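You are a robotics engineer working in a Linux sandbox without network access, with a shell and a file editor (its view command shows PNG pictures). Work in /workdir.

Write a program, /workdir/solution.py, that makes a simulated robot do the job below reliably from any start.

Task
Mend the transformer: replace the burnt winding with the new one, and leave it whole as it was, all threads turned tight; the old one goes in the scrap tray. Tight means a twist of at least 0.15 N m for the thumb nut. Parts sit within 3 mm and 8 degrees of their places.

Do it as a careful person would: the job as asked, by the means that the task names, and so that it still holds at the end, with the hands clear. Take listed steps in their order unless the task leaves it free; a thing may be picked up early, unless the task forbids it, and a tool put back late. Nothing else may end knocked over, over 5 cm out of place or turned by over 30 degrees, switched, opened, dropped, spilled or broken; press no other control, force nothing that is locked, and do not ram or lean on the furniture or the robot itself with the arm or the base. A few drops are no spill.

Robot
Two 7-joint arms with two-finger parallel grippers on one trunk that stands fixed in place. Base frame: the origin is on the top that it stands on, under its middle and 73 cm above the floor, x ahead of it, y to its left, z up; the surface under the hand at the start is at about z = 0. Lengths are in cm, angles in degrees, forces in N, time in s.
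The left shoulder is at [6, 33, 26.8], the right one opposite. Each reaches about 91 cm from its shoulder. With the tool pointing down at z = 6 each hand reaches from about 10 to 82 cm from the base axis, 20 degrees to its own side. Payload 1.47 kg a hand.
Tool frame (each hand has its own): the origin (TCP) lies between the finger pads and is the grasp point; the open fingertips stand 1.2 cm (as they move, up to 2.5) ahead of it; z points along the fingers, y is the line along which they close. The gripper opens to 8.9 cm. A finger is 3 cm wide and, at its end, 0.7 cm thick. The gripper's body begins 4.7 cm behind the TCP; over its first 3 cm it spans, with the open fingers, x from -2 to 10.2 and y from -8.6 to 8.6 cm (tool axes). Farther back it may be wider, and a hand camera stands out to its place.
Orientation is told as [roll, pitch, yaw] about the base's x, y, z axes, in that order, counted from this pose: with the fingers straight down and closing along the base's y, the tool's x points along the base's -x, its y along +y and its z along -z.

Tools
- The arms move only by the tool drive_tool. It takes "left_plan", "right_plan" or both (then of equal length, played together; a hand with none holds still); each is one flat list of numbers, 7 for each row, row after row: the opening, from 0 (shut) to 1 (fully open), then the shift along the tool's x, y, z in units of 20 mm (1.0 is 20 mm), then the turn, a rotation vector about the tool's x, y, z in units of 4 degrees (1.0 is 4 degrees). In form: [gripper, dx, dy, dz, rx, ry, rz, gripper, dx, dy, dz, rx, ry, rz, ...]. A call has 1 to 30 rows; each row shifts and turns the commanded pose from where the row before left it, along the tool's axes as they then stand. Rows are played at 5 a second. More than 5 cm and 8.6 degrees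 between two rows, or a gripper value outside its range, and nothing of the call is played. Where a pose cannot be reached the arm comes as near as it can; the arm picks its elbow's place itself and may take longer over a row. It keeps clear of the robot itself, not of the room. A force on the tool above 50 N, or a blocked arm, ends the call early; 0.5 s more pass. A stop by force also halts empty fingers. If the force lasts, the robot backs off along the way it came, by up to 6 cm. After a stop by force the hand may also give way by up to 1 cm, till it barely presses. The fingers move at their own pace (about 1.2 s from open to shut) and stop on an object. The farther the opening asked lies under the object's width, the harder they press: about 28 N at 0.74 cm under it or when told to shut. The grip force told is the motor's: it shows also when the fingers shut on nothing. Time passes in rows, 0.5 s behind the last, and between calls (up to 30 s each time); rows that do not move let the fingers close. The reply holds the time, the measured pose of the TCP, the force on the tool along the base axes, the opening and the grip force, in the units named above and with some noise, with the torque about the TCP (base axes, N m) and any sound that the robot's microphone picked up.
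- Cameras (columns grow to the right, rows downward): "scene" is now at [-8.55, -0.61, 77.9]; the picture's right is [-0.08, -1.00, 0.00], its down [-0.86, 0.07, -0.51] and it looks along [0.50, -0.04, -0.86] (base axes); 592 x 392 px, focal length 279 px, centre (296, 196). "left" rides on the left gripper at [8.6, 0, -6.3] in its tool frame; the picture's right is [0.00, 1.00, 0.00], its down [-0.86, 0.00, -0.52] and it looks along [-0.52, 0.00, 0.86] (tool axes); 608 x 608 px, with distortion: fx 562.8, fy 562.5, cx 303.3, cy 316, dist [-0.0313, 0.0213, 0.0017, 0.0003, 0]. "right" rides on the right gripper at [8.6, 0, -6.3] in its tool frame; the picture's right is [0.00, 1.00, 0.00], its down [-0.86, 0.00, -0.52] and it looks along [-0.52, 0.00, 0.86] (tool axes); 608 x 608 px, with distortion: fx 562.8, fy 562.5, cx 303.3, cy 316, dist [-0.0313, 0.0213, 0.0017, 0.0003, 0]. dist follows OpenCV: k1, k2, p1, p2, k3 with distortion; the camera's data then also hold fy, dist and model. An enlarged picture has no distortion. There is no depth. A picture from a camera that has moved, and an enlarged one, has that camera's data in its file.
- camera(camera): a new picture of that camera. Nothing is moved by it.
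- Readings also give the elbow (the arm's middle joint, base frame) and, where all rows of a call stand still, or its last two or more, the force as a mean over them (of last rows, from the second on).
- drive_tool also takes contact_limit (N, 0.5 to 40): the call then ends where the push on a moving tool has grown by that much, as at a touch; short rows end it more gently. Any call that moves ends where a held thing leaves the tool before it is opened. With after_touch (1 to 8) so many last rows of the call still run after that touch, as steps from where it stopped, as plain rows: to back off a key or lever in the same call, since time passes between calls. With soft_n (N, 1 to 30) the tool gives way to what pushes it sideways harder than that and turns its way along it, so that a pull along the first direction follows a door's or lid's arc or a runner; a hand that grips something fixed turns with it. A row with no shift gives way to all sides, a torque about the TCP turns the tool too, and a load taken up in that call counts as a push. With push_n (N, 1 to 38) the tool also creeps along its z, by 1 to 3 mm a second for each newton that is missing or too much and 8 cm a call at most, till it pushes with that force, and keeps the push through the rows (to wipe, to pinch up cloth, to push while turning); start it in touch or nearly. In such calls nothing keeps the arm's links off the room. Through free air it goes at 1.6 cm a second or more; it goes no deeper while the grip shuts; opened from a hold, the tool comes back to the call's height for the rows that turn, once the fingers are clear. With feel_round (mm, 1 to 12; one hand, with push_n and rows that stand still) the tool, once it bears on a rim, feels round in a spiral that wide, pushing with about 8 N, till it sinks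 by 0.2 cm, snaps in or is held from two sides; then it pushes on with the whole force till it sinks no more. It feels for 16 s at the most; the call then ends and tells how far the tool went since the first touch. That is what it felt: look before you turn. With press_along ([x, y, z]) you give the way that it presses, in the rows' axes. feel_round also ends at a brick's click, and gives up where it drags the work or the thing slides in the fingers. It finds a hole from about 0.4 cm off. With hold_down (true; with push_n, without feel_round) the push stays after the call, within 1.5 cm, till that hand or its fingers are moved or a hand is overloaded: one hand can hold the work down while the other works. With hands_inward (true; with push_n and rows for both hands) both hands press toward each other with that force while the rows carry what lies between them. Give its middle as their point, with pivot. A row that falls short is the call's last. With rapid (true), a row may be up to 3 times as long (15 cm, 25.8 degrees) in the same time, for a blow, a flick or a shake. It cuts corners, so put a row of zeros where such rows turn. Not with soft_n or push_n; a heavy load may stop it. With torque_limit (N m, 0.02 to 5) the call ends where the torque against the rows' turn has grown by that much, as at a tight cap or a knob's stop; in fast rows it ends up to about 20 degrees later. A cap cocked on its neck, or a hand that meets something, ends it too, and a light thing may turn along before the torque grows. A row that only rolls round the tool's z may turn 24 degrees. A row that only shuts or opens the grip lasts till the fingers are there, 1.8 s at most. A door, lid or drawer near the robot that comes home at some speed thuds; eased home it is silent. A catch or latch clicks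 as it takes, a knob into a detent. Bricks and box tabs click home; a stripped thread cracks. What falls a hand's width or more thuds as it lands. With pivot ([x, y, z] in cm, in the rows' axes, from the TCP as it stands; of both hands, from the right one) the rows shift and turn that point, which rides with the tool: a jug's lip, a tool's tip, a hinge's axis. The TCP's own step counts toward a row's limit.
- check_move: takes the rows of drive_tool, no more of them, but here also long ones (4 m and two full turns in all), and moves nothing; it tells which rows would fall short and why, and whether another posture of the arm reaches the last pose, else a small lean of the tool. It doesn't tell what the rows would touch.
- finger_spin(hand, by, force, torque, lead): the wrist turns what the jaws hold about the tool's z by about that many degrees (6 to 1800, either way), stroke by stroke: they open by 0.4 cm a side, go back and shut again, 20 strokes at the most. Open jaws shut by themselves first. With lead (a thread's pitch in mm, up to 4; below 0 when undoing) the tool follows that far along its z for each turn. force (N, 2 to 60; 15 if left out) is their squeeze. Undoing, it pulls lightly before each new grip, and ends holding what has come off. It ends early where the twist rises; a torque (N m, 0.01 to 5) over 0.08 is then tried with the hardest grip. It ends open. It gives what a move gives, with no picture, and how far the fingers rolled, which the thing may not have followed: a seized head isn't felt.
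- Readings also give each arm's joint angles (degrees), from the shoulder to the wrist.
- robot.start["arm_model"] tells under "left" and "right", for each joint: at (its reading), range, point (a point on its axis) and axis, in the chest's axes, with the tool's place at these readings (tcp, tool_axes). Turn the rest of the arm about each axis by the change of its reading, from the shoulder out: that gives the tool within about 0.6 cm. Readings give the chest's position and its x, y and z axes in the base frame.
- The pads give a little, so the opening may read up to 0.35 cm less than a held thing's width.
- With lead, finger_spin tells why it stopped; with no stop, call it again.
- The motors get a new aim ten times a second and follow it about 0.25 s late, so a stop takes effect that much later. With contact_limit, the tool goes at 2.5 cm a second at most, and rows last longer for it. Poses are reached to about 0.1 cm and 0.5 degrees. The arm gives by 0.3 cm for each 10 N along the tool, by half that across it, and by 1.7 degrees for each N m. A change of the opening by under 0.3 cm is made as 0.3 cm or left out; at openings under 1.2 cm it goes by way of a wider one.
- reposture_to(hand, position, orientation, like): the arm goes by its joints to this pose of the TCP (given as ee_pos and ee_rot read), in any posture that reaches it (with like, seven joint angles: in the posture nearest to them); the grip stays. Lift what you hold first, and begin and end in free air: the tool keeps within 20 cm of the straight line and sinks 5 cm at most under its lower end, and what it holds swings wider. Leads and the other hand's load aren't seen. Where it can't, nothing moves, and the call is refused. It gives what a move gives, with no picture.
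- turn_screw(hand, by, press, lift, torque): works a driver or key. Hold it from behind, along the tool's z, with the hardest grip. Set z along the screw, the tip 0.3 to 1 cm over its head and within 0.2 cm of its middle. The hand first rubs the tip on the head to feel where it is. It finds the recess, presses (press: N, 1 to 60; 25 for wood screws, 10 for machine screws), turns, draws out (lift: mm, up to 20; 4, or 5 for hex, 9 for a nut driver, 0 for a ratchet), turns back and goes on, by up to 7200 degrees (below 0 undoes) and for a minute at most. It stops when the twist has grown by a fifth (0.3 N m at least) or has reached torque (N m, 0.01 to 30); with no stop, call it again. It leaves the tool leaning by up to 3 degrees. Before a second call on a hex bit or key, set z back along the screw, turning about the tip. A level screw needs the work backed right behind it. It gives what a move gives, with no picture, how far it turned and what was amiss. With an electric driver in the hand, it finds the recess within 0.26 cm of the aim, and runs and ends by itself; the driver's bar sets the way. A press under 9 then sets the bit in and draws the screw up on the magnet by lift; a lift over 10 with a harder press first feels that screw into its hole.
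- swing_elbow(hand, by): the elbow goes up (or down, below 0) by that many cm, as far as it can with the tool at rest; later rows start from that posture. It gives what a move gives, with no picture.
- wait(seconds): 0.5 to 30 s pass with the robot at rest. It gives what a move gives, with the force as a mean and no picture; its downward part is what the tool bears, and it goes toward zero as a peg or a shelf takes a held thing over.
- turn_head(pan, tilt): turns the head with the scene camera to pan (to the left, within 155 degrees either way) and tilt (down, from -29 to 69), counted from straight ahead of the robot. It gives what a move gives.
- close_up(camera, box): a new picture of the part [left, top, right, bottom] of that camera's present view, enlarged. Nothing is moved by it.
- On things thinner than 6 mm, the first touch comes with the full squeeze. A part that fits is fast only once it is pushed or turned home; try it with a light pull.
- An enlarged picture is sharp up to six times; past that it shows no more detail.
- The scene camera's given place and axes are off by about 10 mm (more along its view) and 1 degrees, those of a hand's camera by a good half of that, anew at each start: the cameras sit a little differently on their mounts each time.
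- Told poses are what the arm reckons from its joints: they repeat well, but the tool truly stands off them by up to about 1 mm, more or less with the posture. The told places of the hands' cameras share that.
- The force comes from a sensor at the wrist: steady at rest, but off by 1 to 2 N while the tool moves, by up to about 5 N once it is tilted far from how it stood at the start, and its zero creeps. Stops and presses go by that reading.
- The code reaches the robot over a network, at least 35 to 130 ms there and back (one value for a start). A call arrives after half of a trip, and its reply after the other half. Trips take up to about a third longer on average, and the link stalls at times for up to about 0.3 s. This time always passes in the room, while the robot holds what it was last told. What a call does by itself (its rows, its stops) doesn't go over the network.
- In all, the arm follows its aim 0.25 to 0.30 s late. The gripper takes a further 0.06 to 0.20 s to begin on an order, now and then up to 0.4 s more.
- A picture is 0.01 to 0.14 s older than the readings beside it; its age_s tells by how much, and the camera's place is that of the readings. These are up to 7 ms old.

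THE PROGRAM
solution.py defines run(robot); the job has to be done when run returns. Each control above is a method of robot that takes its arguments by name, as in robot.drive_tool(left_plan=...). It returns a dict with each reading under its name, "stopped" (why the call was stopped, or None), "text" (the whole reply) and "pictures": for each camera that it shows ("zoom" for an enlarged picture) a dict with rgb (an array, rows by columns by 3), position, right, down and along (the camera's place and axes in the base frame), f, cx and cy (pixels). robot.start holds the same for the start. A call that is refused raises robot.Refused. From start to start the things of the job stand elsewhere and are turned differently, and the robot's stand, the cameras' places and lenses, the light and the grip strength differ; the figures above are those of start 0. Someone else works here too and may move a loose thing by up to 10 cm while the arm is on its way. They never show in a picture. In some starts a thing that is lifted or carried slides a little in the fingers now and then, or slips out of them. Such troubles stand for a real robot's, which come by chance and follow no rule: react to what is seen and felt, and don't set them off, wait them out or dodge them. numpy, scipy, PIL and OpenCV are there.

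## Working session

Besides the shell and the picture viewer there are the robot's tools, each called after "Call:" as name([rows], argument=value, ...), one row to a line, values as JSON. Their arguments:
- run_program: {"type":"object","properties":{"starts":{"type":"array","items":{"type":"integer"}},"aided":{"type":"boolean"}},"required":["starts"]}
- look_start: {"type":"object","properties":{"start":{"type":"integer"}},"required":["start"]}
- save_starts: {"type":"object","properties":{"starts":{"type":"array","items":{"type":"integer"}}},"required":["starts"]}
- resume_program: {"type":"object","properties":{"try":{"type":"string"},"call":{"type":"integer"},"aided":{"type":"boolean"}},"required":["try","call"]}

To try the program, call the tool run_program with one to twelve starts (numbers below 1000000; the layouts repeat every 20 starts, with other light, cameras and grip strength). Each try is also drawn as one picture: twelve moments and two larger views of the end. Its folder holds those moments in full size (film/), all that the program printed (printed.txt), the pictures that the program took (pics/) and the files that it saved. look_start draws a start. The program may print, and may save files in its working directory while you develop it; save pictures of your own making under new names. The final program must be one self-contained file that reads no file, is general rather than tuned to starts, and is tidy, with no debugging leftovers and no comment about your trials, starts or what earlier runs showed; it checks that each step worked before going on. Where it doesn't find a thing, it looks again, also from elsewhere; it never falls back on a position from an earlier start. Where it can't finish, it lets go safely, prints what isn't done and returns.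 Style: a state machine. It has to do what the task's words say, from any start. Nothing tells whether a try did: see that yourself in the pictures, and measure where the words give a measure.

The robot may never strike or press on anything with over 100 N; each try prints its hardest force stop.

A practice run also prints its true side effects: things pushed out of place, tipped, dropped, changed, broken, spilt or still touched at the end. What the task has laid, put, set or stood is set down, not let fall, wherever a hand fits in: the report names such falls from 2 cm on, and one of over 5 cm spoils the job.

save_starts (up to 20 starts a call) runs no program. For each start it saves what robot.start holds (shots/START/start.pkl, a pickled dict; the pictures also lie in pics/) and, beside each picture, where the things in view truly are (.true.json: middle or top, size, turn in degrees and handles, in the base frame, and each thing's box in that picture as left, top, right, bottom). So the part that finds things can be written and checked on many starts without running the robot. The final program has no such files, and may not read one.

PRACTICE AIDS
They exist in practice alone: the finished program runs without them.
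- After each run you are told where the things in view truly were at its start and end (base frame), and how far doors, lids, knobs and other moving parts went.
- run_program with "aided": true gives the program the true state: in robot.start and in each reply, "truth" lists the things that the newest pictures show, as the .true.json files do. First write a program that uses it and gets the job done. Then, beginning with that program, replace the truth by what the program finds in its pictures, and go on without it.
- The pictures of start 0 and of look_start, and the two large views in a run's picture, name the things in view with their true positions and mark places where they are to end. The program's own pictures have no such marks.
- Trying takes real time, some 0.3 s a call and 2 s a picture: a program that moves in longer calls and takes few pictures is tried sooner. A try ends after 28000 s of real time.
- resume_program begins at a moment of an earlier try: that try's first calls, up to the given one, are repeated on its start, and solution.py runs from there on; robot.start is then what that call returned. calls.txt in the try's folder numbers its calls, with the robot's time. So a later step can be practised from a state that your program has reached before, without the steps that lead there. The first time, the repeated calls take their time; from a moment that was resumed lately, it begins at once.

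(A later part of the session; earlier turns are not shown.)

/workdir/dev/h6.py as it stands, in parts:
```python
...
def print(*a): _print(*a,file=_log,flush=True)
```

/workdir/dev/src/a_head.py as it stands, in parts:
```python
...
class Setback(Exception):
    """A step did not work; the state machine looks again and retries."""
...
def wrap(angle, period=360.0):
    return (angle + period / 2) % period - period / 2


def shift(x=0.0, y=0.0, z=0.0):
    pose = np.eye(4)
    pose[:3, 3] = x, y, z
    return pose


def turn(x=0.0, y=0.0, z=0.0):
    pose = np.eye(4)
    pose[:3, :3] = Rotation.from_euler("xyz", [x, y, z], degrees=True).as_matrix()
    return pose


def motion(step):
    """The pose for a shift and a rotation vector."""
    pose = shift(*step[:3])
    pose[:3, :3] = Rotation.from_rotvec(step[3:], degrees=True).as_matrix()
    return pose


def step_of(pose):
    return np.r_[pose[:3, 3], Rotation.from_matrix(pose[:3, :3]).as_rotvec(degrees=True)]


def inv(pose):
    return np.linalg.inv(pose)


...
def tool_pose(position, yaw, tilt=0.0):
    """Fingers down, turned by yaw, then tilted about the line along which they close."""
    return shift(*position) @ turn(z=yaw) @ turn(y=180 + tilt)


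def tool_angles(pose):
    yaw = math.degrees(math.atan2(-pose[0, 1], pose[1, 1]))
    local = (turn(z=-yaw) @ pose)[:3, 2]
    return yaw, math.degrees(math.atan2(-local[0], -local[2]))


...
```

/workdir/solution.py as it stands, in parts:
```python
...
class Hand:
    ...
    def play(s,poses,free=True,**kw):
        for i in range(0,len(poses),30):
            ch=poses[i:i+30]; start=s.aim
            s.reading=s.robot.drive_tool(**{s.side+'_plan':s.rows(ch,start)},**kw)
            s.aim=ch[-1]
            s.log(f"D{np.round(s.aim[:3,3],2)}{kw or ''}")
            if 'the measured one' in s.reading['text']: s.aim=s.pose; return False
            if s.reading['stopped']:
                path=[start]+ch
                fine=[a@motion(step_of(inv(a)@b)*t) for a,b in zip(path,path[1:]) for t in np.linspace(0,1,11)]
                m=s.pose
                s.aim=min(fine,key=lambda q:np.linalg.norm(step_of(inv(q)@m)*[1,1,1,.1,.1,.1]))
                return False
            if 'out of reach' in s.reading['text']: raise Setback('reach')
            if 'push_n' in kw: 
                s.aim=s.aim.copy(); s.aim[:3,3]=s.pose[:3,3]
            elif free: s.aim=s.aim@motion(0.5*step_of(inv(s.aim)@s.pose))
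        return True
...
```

```bash
cd /workdir; ls runs/008_start1 runs/009_start1; cat dev/mont.py; cat > dev/dump.py <<'E'
import sys,pickle,numpy as np
from PIL import Image,ImageDraw
cols=int(sys.argv[1]); size=int(sys.argv[2]); fs=sys.argv[3:]
rows=(len(fs)+cols-1)//cols
im=Image.new('RGB',(cols*size,rows*size))
for i,f in enumerate(fs):
    d=pickle.load(open(f,'rb')); p=Image.fromarray(d['pic']['rgb']).resize((size,size))
    ImageDraw.Draw(p).text((3,3),f.split('/')[-1],fill=(255,255,0))
    im.paste(p,((i%cols)*size,(i//cols)*size))
im.save('/tmp/z.png')
E
python3 dev/dump.py 3 608 runs/008_start1/v00[1-6]*
```

```text
runs/008_start1:
calls.txt
film
film.png
pics
printed.txt
solution.py
v001_cal.pkl
v002_cal.pkl
v003_cal.pkl
v004_cal.pkl
v005_cal.pkl
v006_cal.pkl
v007_nut_hover.pkl
v008_nut_held.pkl
v009_put_nut.pkl
v010_parked_nut.pkl
v011_nut_hover.pkl
v012_nut_held.pkl
v013_put_nut.pkl
v014_parked_nut.pkl
v015_hover_bar.pkl
v016_around_bar.pkl
v017_held_bar.pkl
v018_put_bar.pkl
v019_parked_bar.pkl
v020_hover_core.pkl
v021_around_core.pkl
v022_held_core.pkl
v023_put_core.pkl
v024_parked_core.pkl
v025_hover_collar.pkl
v026_around_collar.pkl
v027_held_collar.pkl
v028_put_collar.pkl
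v029_parked_collar.pkl
v030_hover_burnt.pkl
v031_around_burnt.pkl
v032_held_burnt.pkl
v033_put_burnt.pkl
v034_parked_burnt.pkl
v035_bare.pkl
v036_hover_new.pkl
v037_around_new.pkl
v038_held_new.pkl

runs/009_start1:
calls.txt
film
film.png
pics
printed.txt
solution.py
v101_ins_new.pkl
v102_done_new.pkl
v103_hover_collar2.pkl
v104_around_collar2.pkl
v105_held_collar2.pkl
v106_ins_collar.pkl
v107_done_collar.pkl
v108_hover_core2.pkl
v109_around_core2.pkl
v110_held_core2.pkl
v111_ins_core.pkl
v112_done_core.pkl
v113_hover_bar2.pkl
v114_around_bar2.pkl
v115_held_bar2.pkl
v116_ins_bar.pkl
v117_done_bar.pkl
v118_hover_nut2.pkl
v119_around_nut2.pkl
v120_held_nut2.pkl
v121_ins_nut.pkl
v122_on_nut.pkl
import sys,glob
from PIL import Image
def mont(fs,out,cols=2,size=None):
    ims=[Image.open(f).convert('RGB') for f in fs]
    if size: ims=[i.resize((size,int(i.height*size/i.width)),Image.LANCZOS) for i in ims]
    w=max(i.width for i in ims);h=max(i.height for i in ims)
    W=Image.new('RGB',(w*cols,h*((len(ims)+cols-1)//cols)))
    for j,i in enumerate(ims): W.paste(i,((j%cols)*w,(j//cols)*h))
    W.save(out)
if __name__=='__main__':
    cols=int(sys.argv[1]); size=int(sys.argv[2])
    mont(sys.argv[3:],'/tmp/z.png',cols,size or None)
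```

View /tmp/z.png

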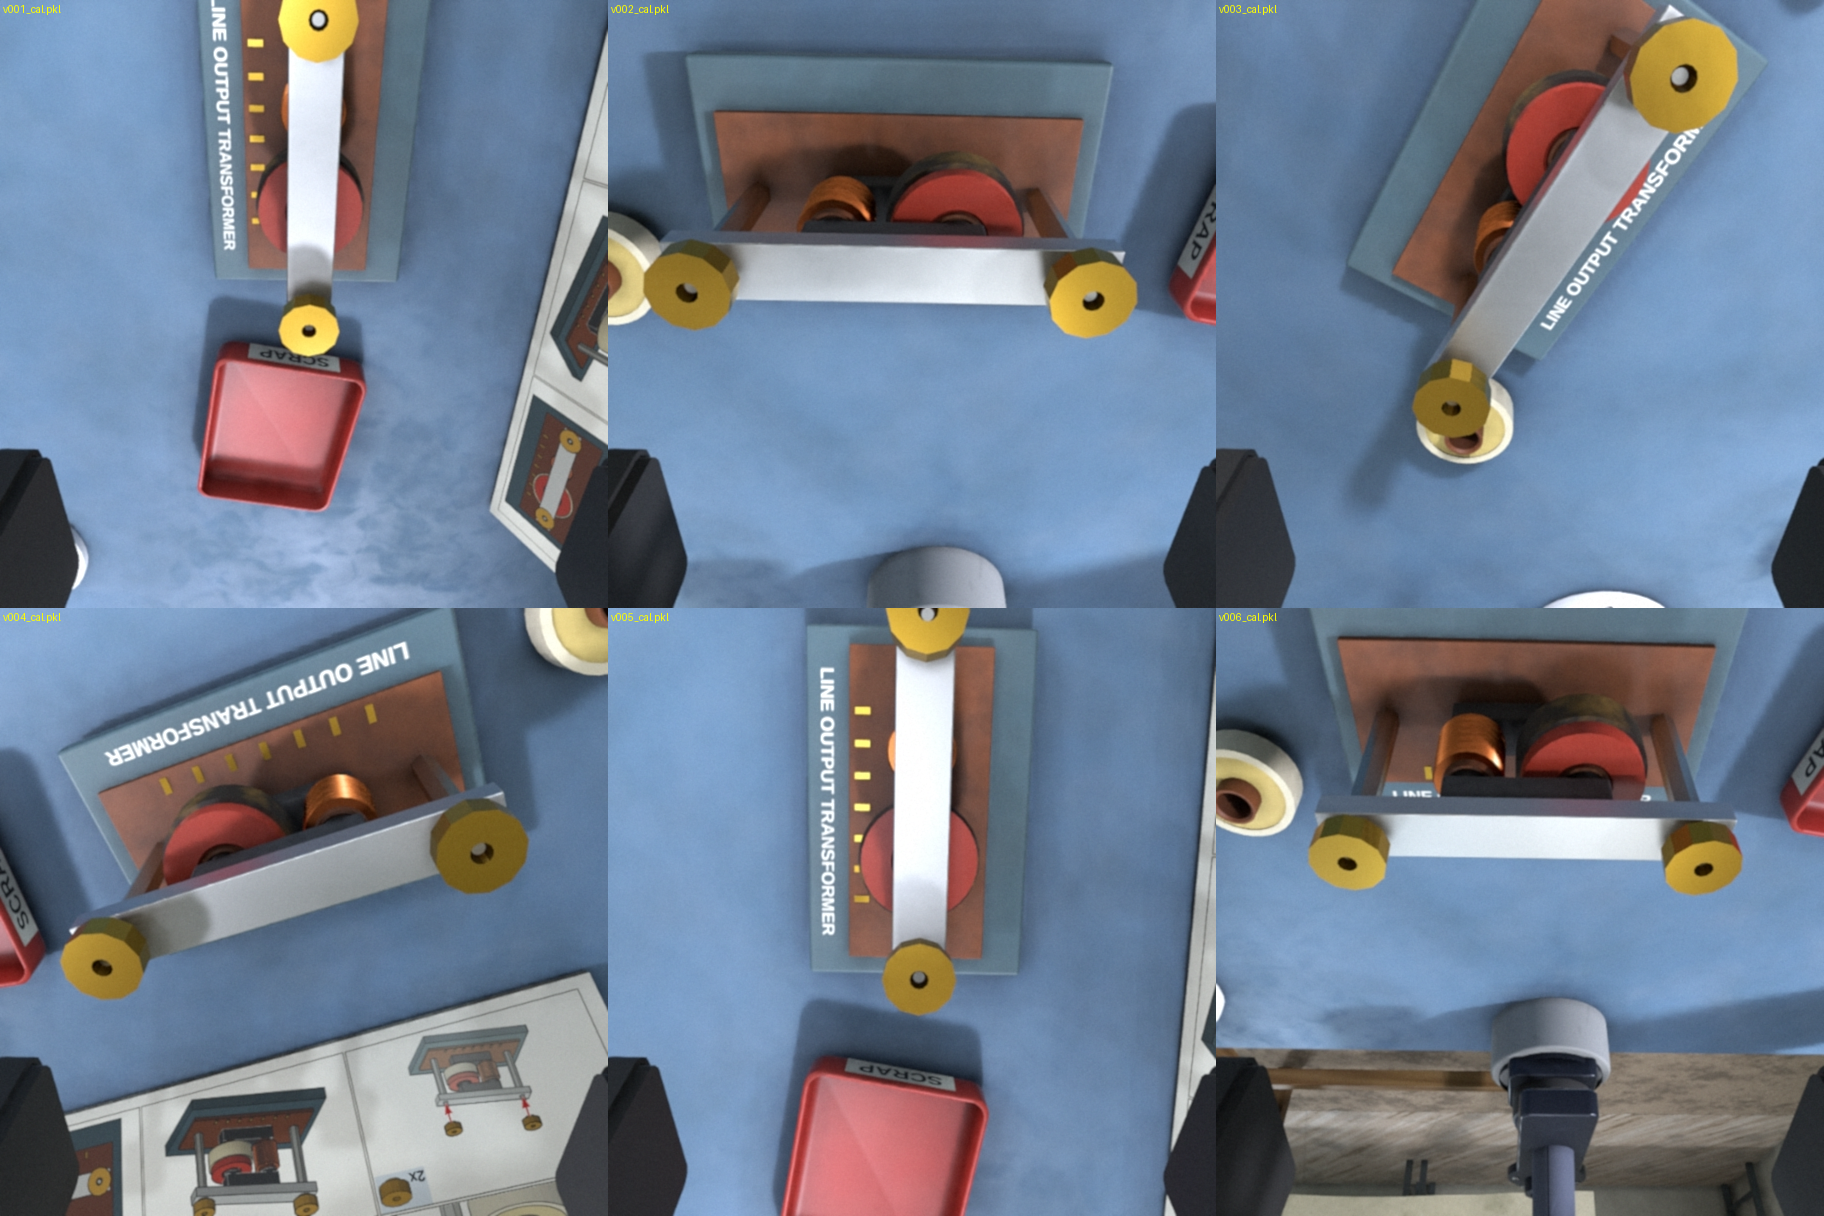

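```bash
cd /workdir; python3 dev/dump.py 5 400 runs/008_start1/v00[7-9]* runs/008_start1/v010* runs/008_start1/v01[5-9]* runs/008_start1/v02[0-9]* runs/008_start1/v030*; cp /tmp/z.png /tmp/z1.png;  python3 dev/dump.py 5 400 runs/008_start1/v03[2-8]* runs/009_start1/v10[1-3]* runs/009_start1/v10[6-8]* runs/009_start1/v11[1-3]* runs/009_start1/v11[67]* runs/009_start1/v12[12]*
```

```text
(no output)
```

View /tmp/z1.png

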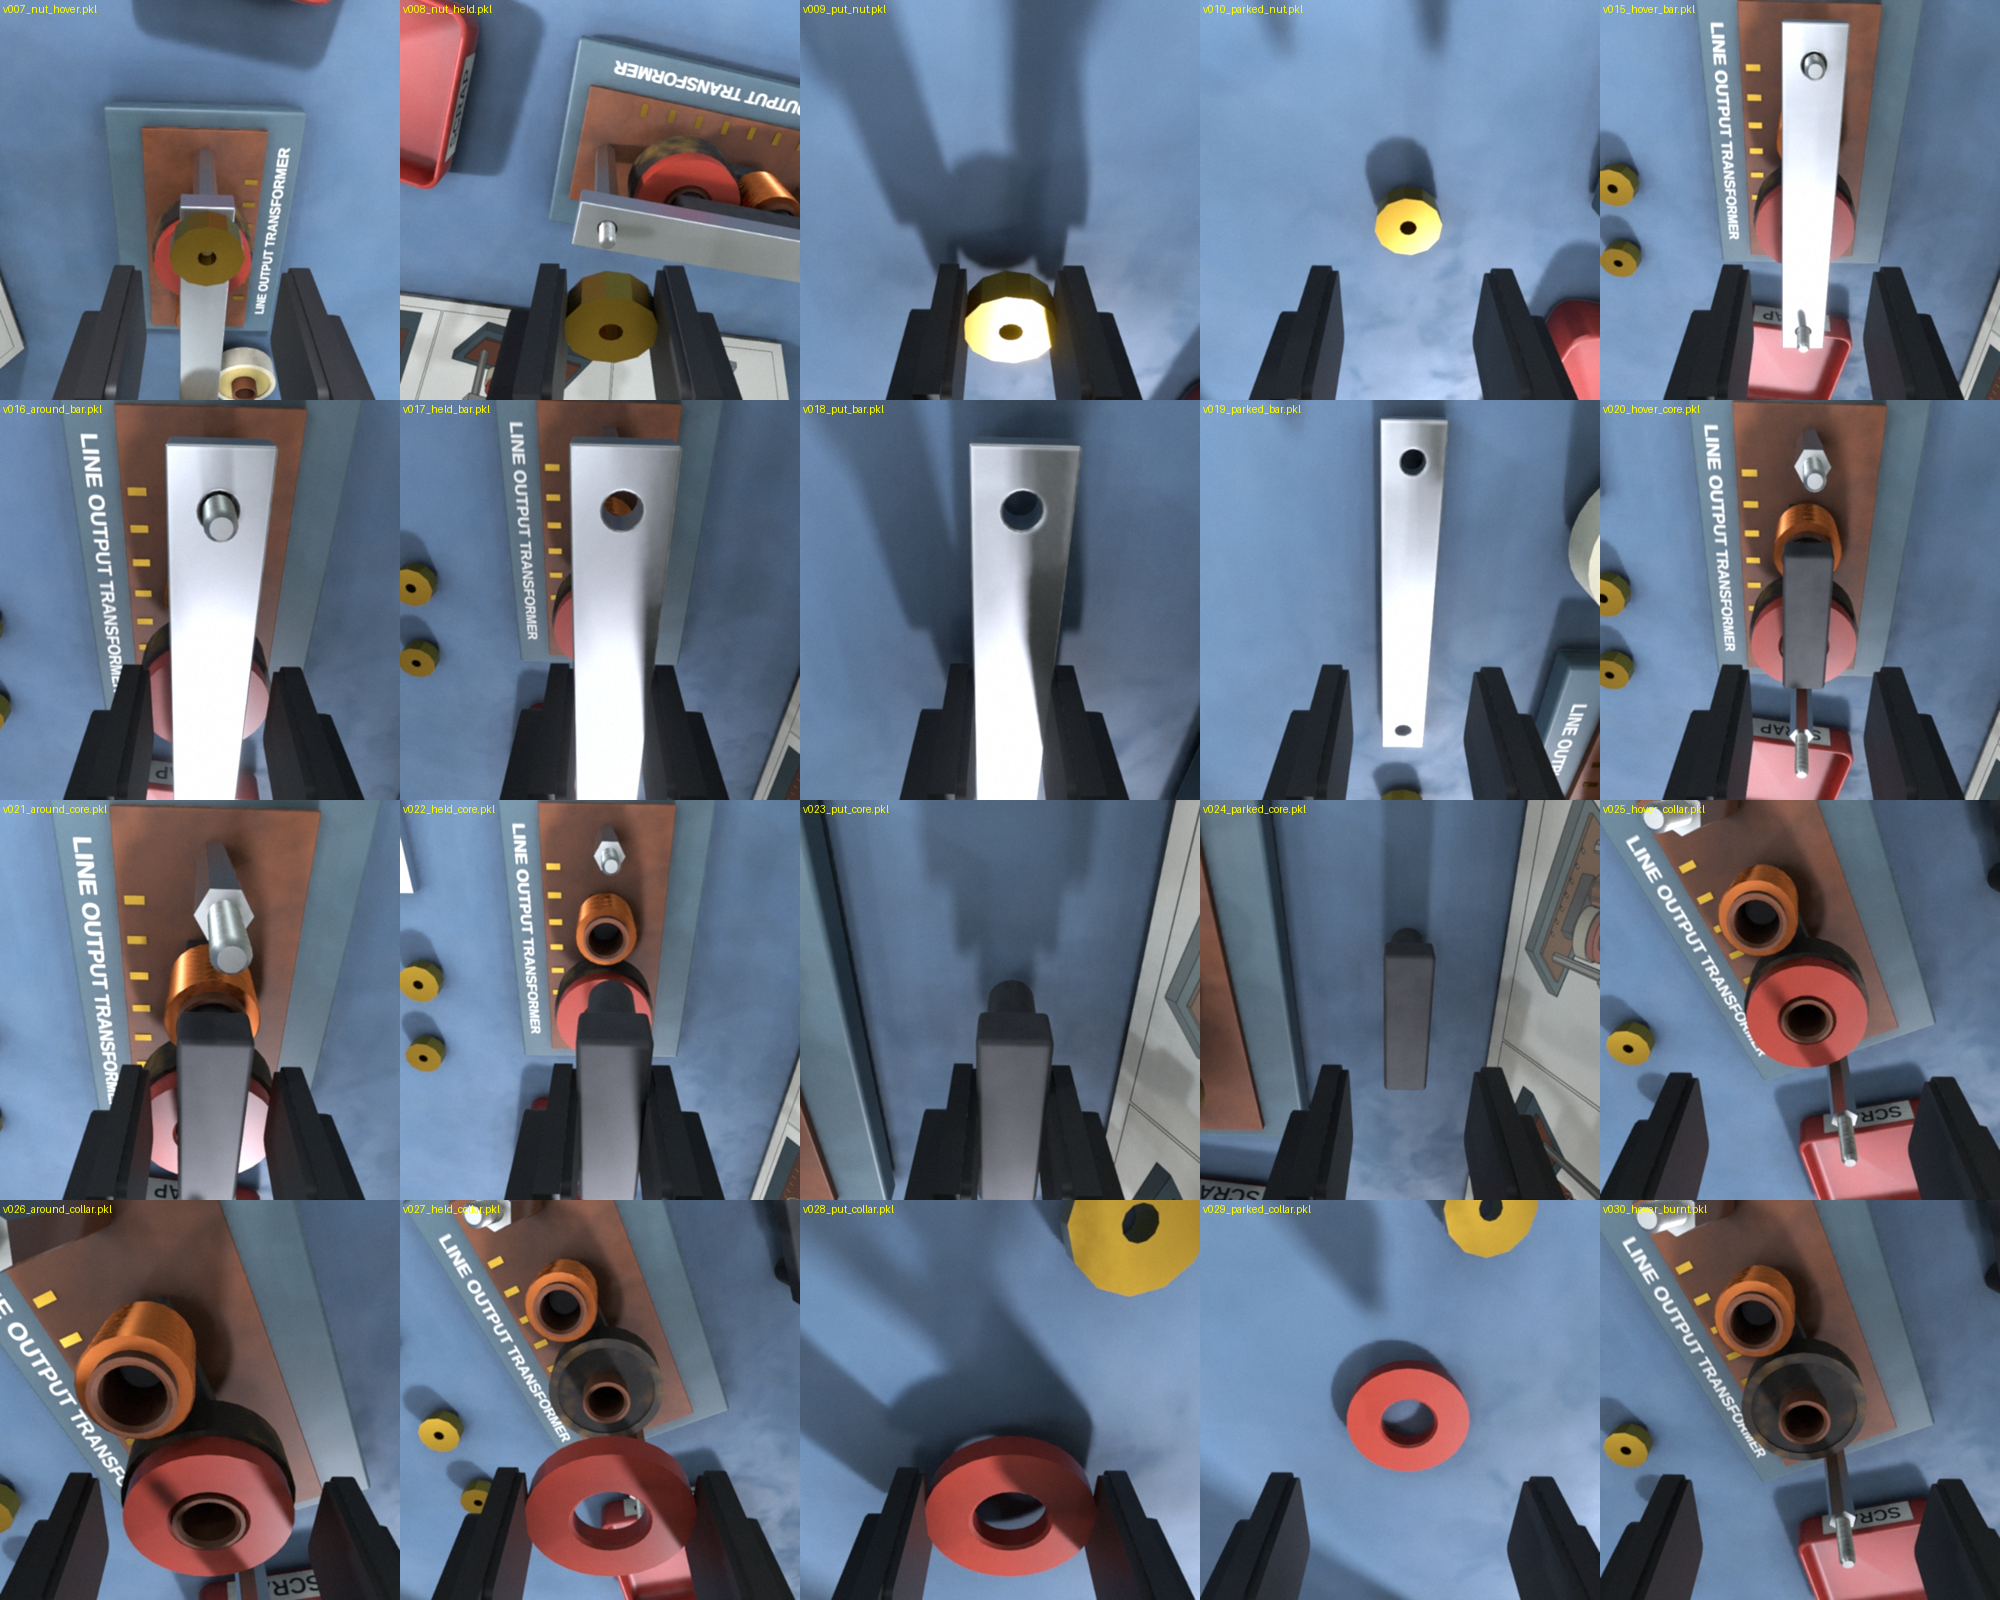

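View /tmp/z.png

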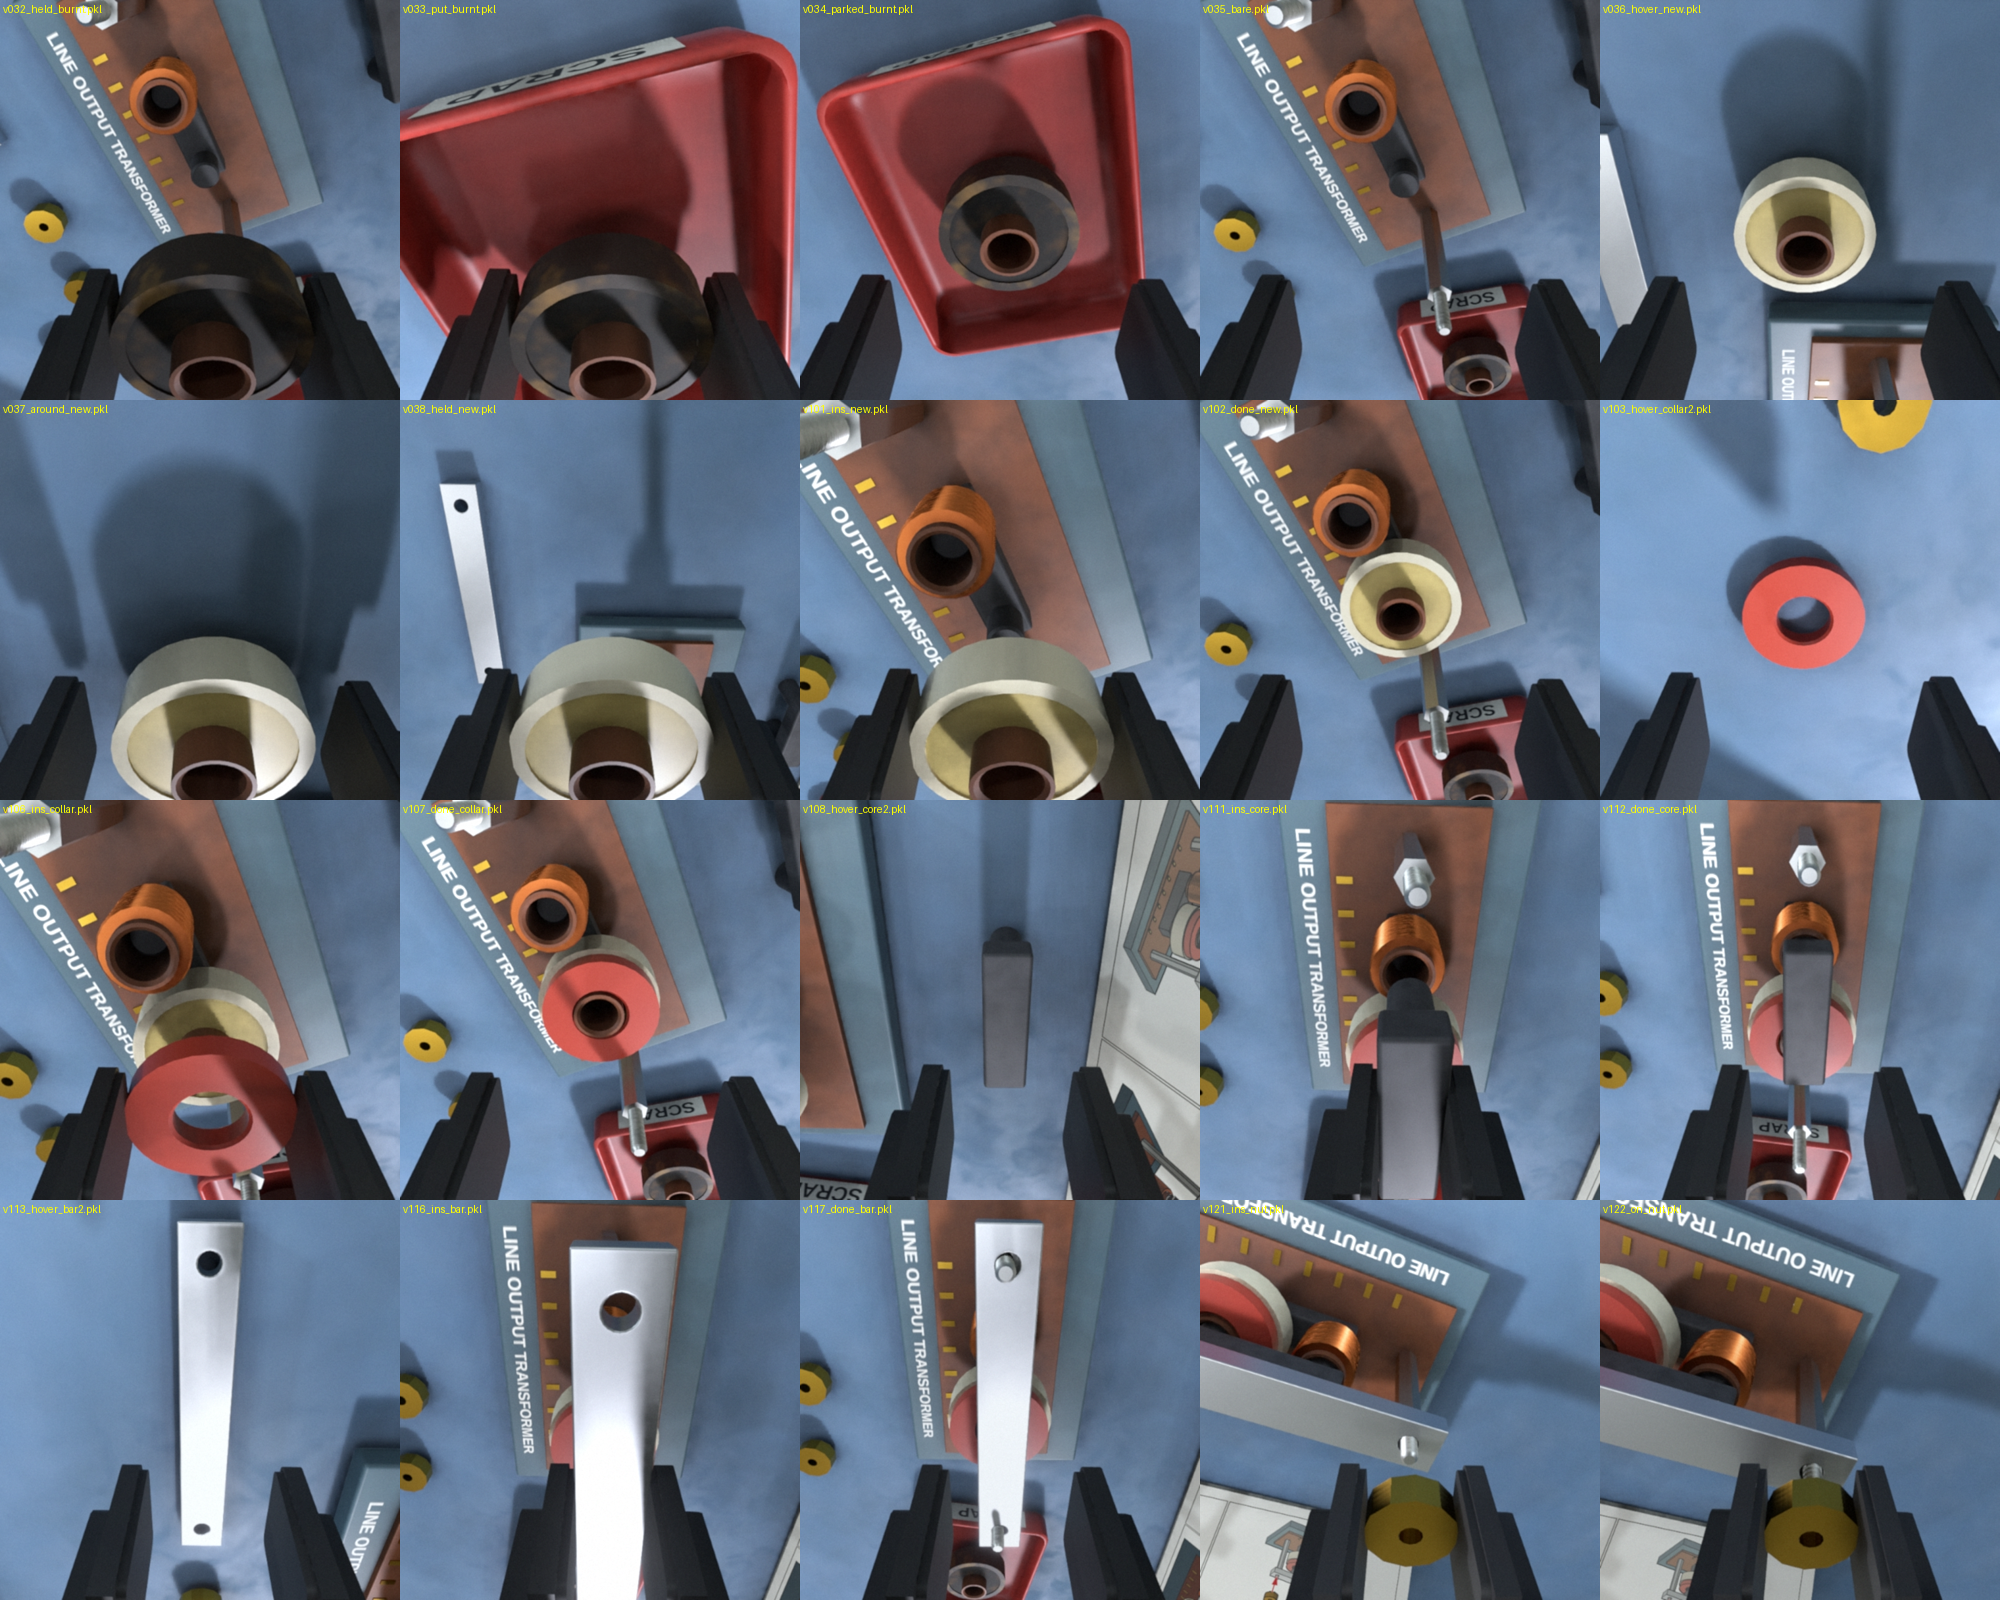

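```bash
cd /workdir; ls runs/008_start1/film runs/009_start1/film | head -40; python3 - <<'E'
import pickle,numpy as np
d=pickle.load(open('shots/1/start.pkl','rb'))
for k,v in d.items():
    if k not in('pictures','text','truth'): print(k,str(v)[:1500])
p=d['pictures']['right']
for k,v in p.items():
    if k!='rgb': print(k,v)
E
grep -m5 -n "joint" runs/008_start1/printed.txt | head
```

```text
runs/008_start1/film:
00_0s.png
01_21s.png
02_46s.png
03_62s.png
04_81s.png
05_97s.png
06_124s.png
07_149s.png
08_178s.png
09_209s.png
10_260s.png
11_293s.png

runs/009_start1/film:
00_0s.png
01_27s.png
02_51s.png
03_75s.png
04_97s.png
05_124s.png
06_158s.png
07_199s.png
08_247s.png
09_306s.png
10_379s.png
11_458s.png
stopped None
clock 0.0
left_ee_pos [37.14, 12.46, 30.61]
left_ee_rot [0.0, 0.0, 0.1]
left_wrist_force [0.0, 0.0, 0.0]
left_moment [0.0, 0.0, 0.0]
left_grip_width 8.88
left_grip_force 0.1
left_joint angles [60.9, -22.7, -22.8, 124.5, -8.8, 76.7, -138.3]
left_elbow [4.49, 40.0, 55.69]
right_ee_pos [35.14, -17.29, 37.01]
right_ee_rot [0.0, 0.0, 0.0]
right_wrist_force [0.0, 0.0, 0.0]
right_moment [0.0, 0.0, 0.0]
right_grip_width 8.88
right_grip_force 0.0
right_joint angles [63.5, -31.6, -24.8, 119.4, -12.7, 89.8, -137.9]
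right_elbow [2.9, -44.1, 54.3]
chest position [0.01, 0.0, 26.81]
chest axes [[1.0, 0.0, 0.0], [0.0, 1.0, 0.0], [0.0, 0.0, 1.0]]
arm_model {'left': {'at': [60.85, -22.66, -22.84, 124.48, -8.84, 76.72, -138.27], 'range': [[-175.0, 175.0], [-116.0, 118.0], [-175.0, 175.0], [-3.0, 181.0], [-175.0, 175.0], [-95.0, 178.0], [-175.0, 175.0]], 'point': [[6.0, 33.0, 0.0], [6.0, 33.0, 0.0], [0.5, 42.86, 27.04], [4.46, 39.95, 28.91], [31.47, 17.52, 28.49], [31.47, 17.52, 28.49], [37.14, 12.46, 18.8]], 'axis': [[0.0, 0.0, -1.0], [0.8734, 0.487, 0.0], [0.1877, -0.3366, -0.9228], [0.6305, 0.7617, -0.1496], [-0.7271, 0.647, 0.2296], [0.6647, 0.7471, 0.0001], [-0.0001, 0.0, 1.0]], 'slides': [False, False, False, False, False, False, False], 'tcp': [37.15, 12.46, 3.82], 'tool_axes': [[-1.0, -0.0012, -0.0001], [-0.0012, 1.0, 0.0], [0.0001, 0.0, -1.0]]}, 'right': {'at': [63.51, -31.6, -24.76, 119.41, -12.69, 89.8, -137.89], 'range': [[-175.0, 175.0], [-116.0, 118.0], [-175.0, 175.0], [-3.0, 181.0], [-175.0, 175.0], [-95.0, 178.0], [-175.0, 175.0]], 'point': [[6.0, -33.0, 0.0], [6.0, -33.0, 0.0], [-0.85, -46.74, 24.96], [2.93, -44.09, 27.46], [29.5, -22.37, 34.89], [29.5, -22.37, 34.89], [35.14, -17.27, 25.19]], 'axis': [[0.0, 0.0, 1.0], [-0.895, 0.4461, 0.0], [-0.2338, -0.469, 0.8517], [-0.6536, 0.7244, 0.2195], [0.7419, 0.6705, -0.0037], [-0.6705, 0.7419, -0.0002], [0.0001, -0.0003, -1.0]], 'slides': [False, False, False, False, False, False, False], 'tcp': [35.14, -17.28, 10.21], 'tool_axes': [[-1.0, 0.0001, -0.0001], [0.0001, 1.0, -0.0003], [0.0001, -0.0003, -1.0]]}}
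position [ 26.46 -17.28  43.29]
right [ 3.e-04  1.e+00 -7.e-04]
down [8.556e-01 1.000e-04 5.177e-01]
along [ 5.177e-01 -7.000e-04 -8.556e-01]
f 562.8
cx 303.3
cy 316.0
fy 562.5
dist [-0.0313  0.0213  0.0017  0.0003  0.    ]
model radial
age_s 0.02
```

View /workdir/runs/008_start1/film.png

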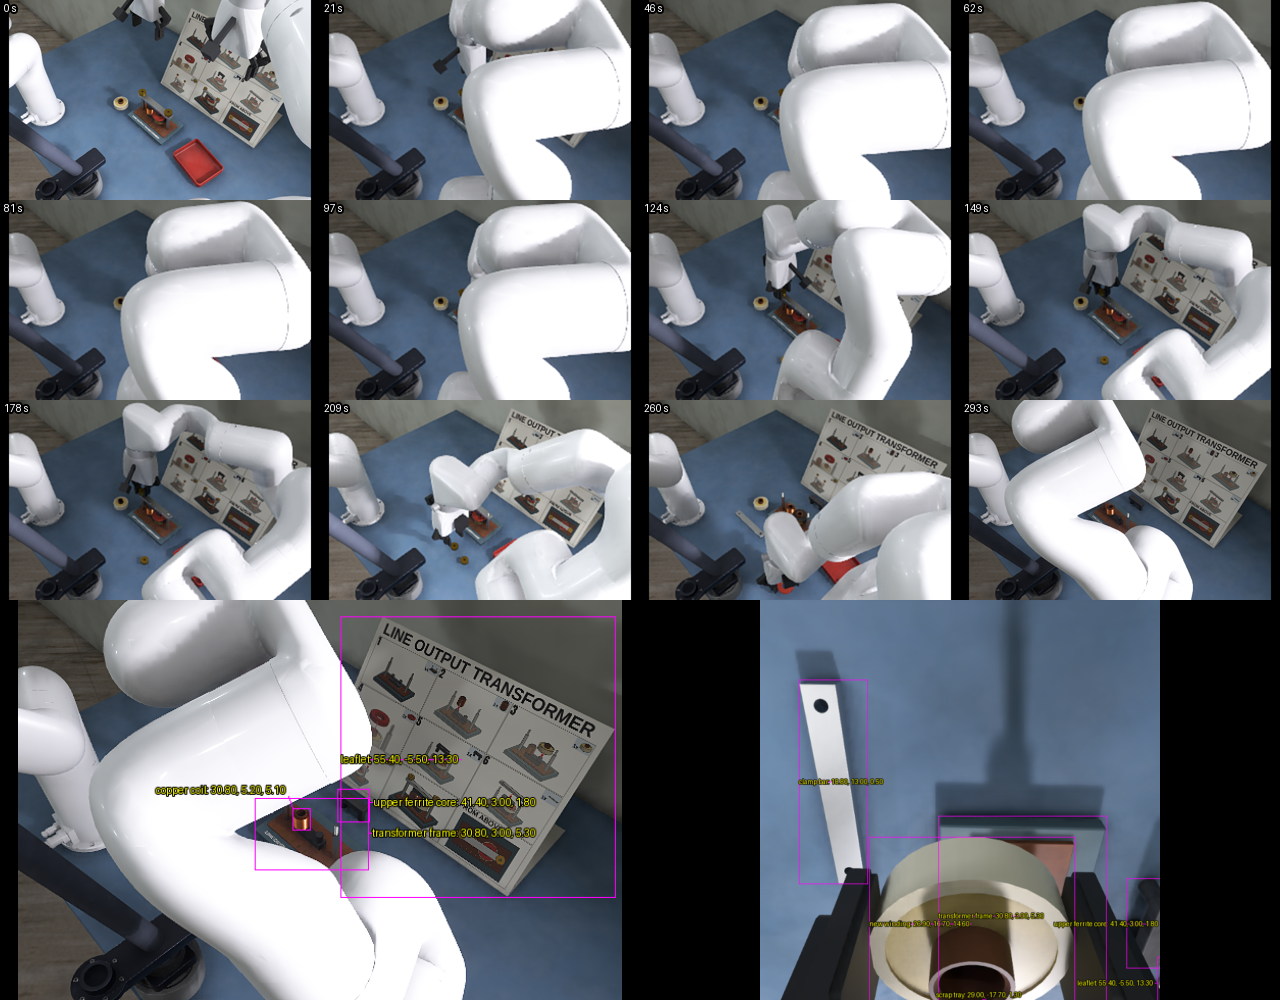

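```bash
cd /workdir; cat > dev/src/d_hand.py <<'E'
# ---------------------------------------------------------------- the arm

FULL_OPENING = 8.9
WRIST_RANGE = 140.0
NEAREST_REACH = 20.0


class Hand:
    """One arm. It keeps track of the commanded pose, which the rows build on."""

    def __init__(self, robot, side):
        self.robot, self.side, self.reading = robot, side, robot.start
        self.mirror = 1 if side == "right" else -1
        self.shoulder = np.array([6.0, -33.0 * self.mirror, 26.8])
        self.aim, self.opening = self.pose, self.width

    def read(self, name):
        return self.reading[f"{self.side}_{name}"]

    @property
    def pose(self):
        return shift(*self.read("ee_pos")) @ turn(*self.read("ee_rot")) @ turn(y=180)

    @property
    def width(self):
        return self.read("grip_width")

    def azimuth(self, point):
        return math.degrees(math.atan2(point[1] - self.shoulder[1], point[0] - self.shoulder[0]))

    def wrist(self, point, yaw):
        """The wrist angle that this yaw takes at this place; also the yaw for a wrist angle."""
        return wrap(self.azimuth(point) - yaw + 180)

    def rows(self, poses):
        plan, last = [], self.aim
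        for pose in poses:
            step = step_of(inv(last) @ pose)
            plan += [min(1.0, self.opening / FULL_OPENING), *(step[:3] / 2), *(step[3:] / 4)]
            last = pose
        return {f"{self.side}_plan": [float(number) for number in plan]}

    def straight(self, start, goal, stride=4.0):
        step = step_of(inv(start) @ goal)
        count = max(1, math.ceil(np.linalg.norm(step[:3]) / stride),
                    math.ceil(np.linalg.norm(step[3:]) / 8))
        return [start @ motion(step * (k + 1) / count) for k in range(count)]

    def route(self, start, goal):
        """Poses on the way to goal that keep off the shoulder and the wrist within its range."""
        ends = []
        for pose in (start, goal):
            yaw, tilt = tool_angles(pose)
            ends.append(np.r_[pose[:3, 3], self.wrist(pose[:3, 3], yaw), tilt])
        nearest = min(NEAREST_REACH, *(np.linalg.norm(end[:2] - self.shoulder[:2]) for end in ends))
        poses, last = [], start
        for share in np.linspace(0, 1, 121)[1:]:
            *point, wrist, tilt = ends[0] + share * (ends[1] - ends[0])
            out = np.array(point[:2]) - self.shoulder[:2]
            point[:2] = self.shoulder[:2] + out * max(1.0, nearest / np.linalg.norm(out))
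            pose = tool_pose(point, self.wrist(point, wrist), tilt)
            step = step_of(inv(last) @ pose)
            if np.linalg.norm(step[:3]) > 3.4 or np.linalg.norm(step[3:]) > 5.8:
                poses.append(last := pose)
        return poses + self.straight(last, goal)

    def reaches(self, poses):
        if len(poses) > 30:
            poses = [poses[round(k)] for k in np.linspace(0, len(poses) - 1, 30)]
        return "every row is in reach" in self.robot.check_move(**self.rows(poses))["text"]

    def play(self, poses, free=True, **limits):
        """Follow the poses; tells whether the move ran to its end."""
        for first in range(0, len(poses), 30):
            part = poses[first:first + 30]
            path = [self.aim] + part
            self.reading = self.robot.drive_tool(**self.rows(part), **limits)
            self.aim = part[-1]
            if "the measured one" in self.reading["text"]:
                self.aim = self.pose
                return False
            if self.reading["stopped"]:
                along = [p for a, b in zip(path, path[1:]) for p in [a] + self.straight(a, b, 0.04)]
                self.aim = min(along, key=lambda pose: np.linalg.norm(
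                    step_of(inv(pose) @ self.pose) * [1, 1, 1, 0.1, 0.1, 0.1]))
                return False
            if "out of reach" in self.reading["text"]:
                self.aim = self.pose
                raise Setback("the arm fell short")
            if "push_n" in limits:
                self.aim = shift(*(self.pose - self.aim)[:3, 3]) @ self.aim
            elif free:
                self.aim = self.aim @ motion(0.5 * step_of(inv(self.aim) @ self.pose))
        return True

    def line(self, goal, stride=4.0, rest=0, **limits):
        return self.play(self.straight(self.aim, goal, stride) + [goal] * rest, **limits)

    def rise(self, height, **limits):
        return self.line(shift(z=height) @ self.aim, **limits)

    def roll(self, angle, stride=24.0, **limits):
        count = math.ceil(abs(angle) / stride)
        return self.play([self.aim @ turn(z=angle * (k + 1) / count) for k in range(count)], **limits)

    def grip(self, opening):
        self.opening = opening
        self.play([self.aim], free=False)

    def reposture(self, goal):
        """Go to goal with the elbow up and the wrist unwound."""
        yaw, _ = tool_angles(goal)
        like = [self.mirror * self.azimuth(goal[:3, 3]), -20.0, 0.0, 100.0, 0.0, 90.0,
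                self.mirror * self.wrist(goal[:3, 3], yaw)]
        angles = Rotation.from_matrix((goal @ turn(y=180))[:3, :3]).as_euler("xyz", degrees=True)
        self.reading = self.robot.reposture_to(hand=self.side, position=goal[:3, 3].tolist(),
                                               orientation=angles.tolist(), like=like)
        self.aim = self.pose


E
cat > dev/spy.py <<'E'
# ---- dev only: logs every call and stores pictures with the truth
import pickle, time
_log = open('log.txt', 'w')
def log(*a): print(*a, file=_log, flush=True)
class Spy:
    def __init__(s, robot):
        s.robot, s.start, s.Refused = robot, robot.start, robot.Refused
        s.n = 0; s.k = 0; s.tag = ''; s.truth = robot.start.get('truth'); s.last = robot.start
    def __getattr__(s, name):
        f = getattr(s.robot, name)
        def call(**kw):
            s.n += 1
            try: r = f(**kw)
            except s.Refused as e:
                log(s.n, name, 'REFUSED', e); raise
            h = 'left' if 'left_plan' in kw or 'left' in (kw.get('hand'), kw.get('camera')) else 'right'
            keys = ('clock', 'left_', 'right_', 'chest', 'head pan', 'right joints', 'left joints', 'taken')
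            ex = ' | '.join(l for l in r['text'].split('\n') if not l.startswith(keys))
            opts = {k: (len(v) // 7 if k.endswith('plan') else v) for k, v in kw.items()}
            if h + '_ee_pos' in r:
                s.last = r
                st = f"t={r['clock']} p={r[h+'_ee_pos']} r={r[h+'_ee_rot']} F={r[h+'_wrist_force']} M={r[h+'_moment']} w={r[h+'_grip_width']} g={r[h+'_grip_force']} J={[round(j) for j in r[h+'_joint angles']]}".replace(', ', ',')
            else: st = ''
            if name in ('camera', 'close_up'):
                s.k += 1; s.truth = r.get('truth')
                pic = list(r['pictures'].values())[0]
                q = s.last
                pose = shift(*q[h+'_ee_pos']) @ turn(*q[h+'_ee_rot']) @ turn(y=180)
                pickle.dump(dict(pic=pic, pose=pose, width=q[h+'_grip_width'], truth=s.truth, tag=s.tag, call=s.n), open(f'v{s.k:03d}_{s.tag}.pkl', 'wb'))
                log(s.n, name, f'v{s.k:03d}_{s.tag}')
            else: log(s.n, name.replace('drive_tool', 'D'), str(opts).replace("'", '').replace('_plan', ''), st, ex[:400])
            return r
        return call
E
cat > dev/e10.py <<'E'
def run(robot):
    robot=Spy(robot); t0=time.time()
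    h=Hand(robot,'right'); l=Hand(robot,'left')
    for a in (l,h):
        if a.aim[2,3]<37: a.rise(37-a.aim[2,3])
    l.reposture(tool_pose([24,52,38],-135))
    def pic(tag): robot.tag=tag; return robot.camera(camera='right')
    views=[((26,-16,36),-90,12),((24,14,36),-90,12),((32,12,36),180,8),((34,-16,36),180,8),((22,-3,36),-10,5)]
    h.reposture(tool_pose(*views[0]))
    for v in views:
        g=tool_pose(*v); h.play(h.route(h.aim,g)+[g]); pic('survey')
    T=lambda n:[np.array(t['centre']) for t in robot.truth if t['name']==n][0]
    c=T('transformer frame')*[1,1,0]
    for yaw,z,back in ((-20,22,1),(180,22,1),(125,22,1),(-90,20,3)):
        g=tool_pose(c+[0,0,z],yaw)@shift(x=-back); h.play(h.route(h.aim,g)+[g]); pic('cal')
    log('real',time.time()-t0)
E
cat dev/src/a_head.py dev/src/d_hand.py dev/spy.py dev/e10.py > solution.py
```

```text
(no output)
```

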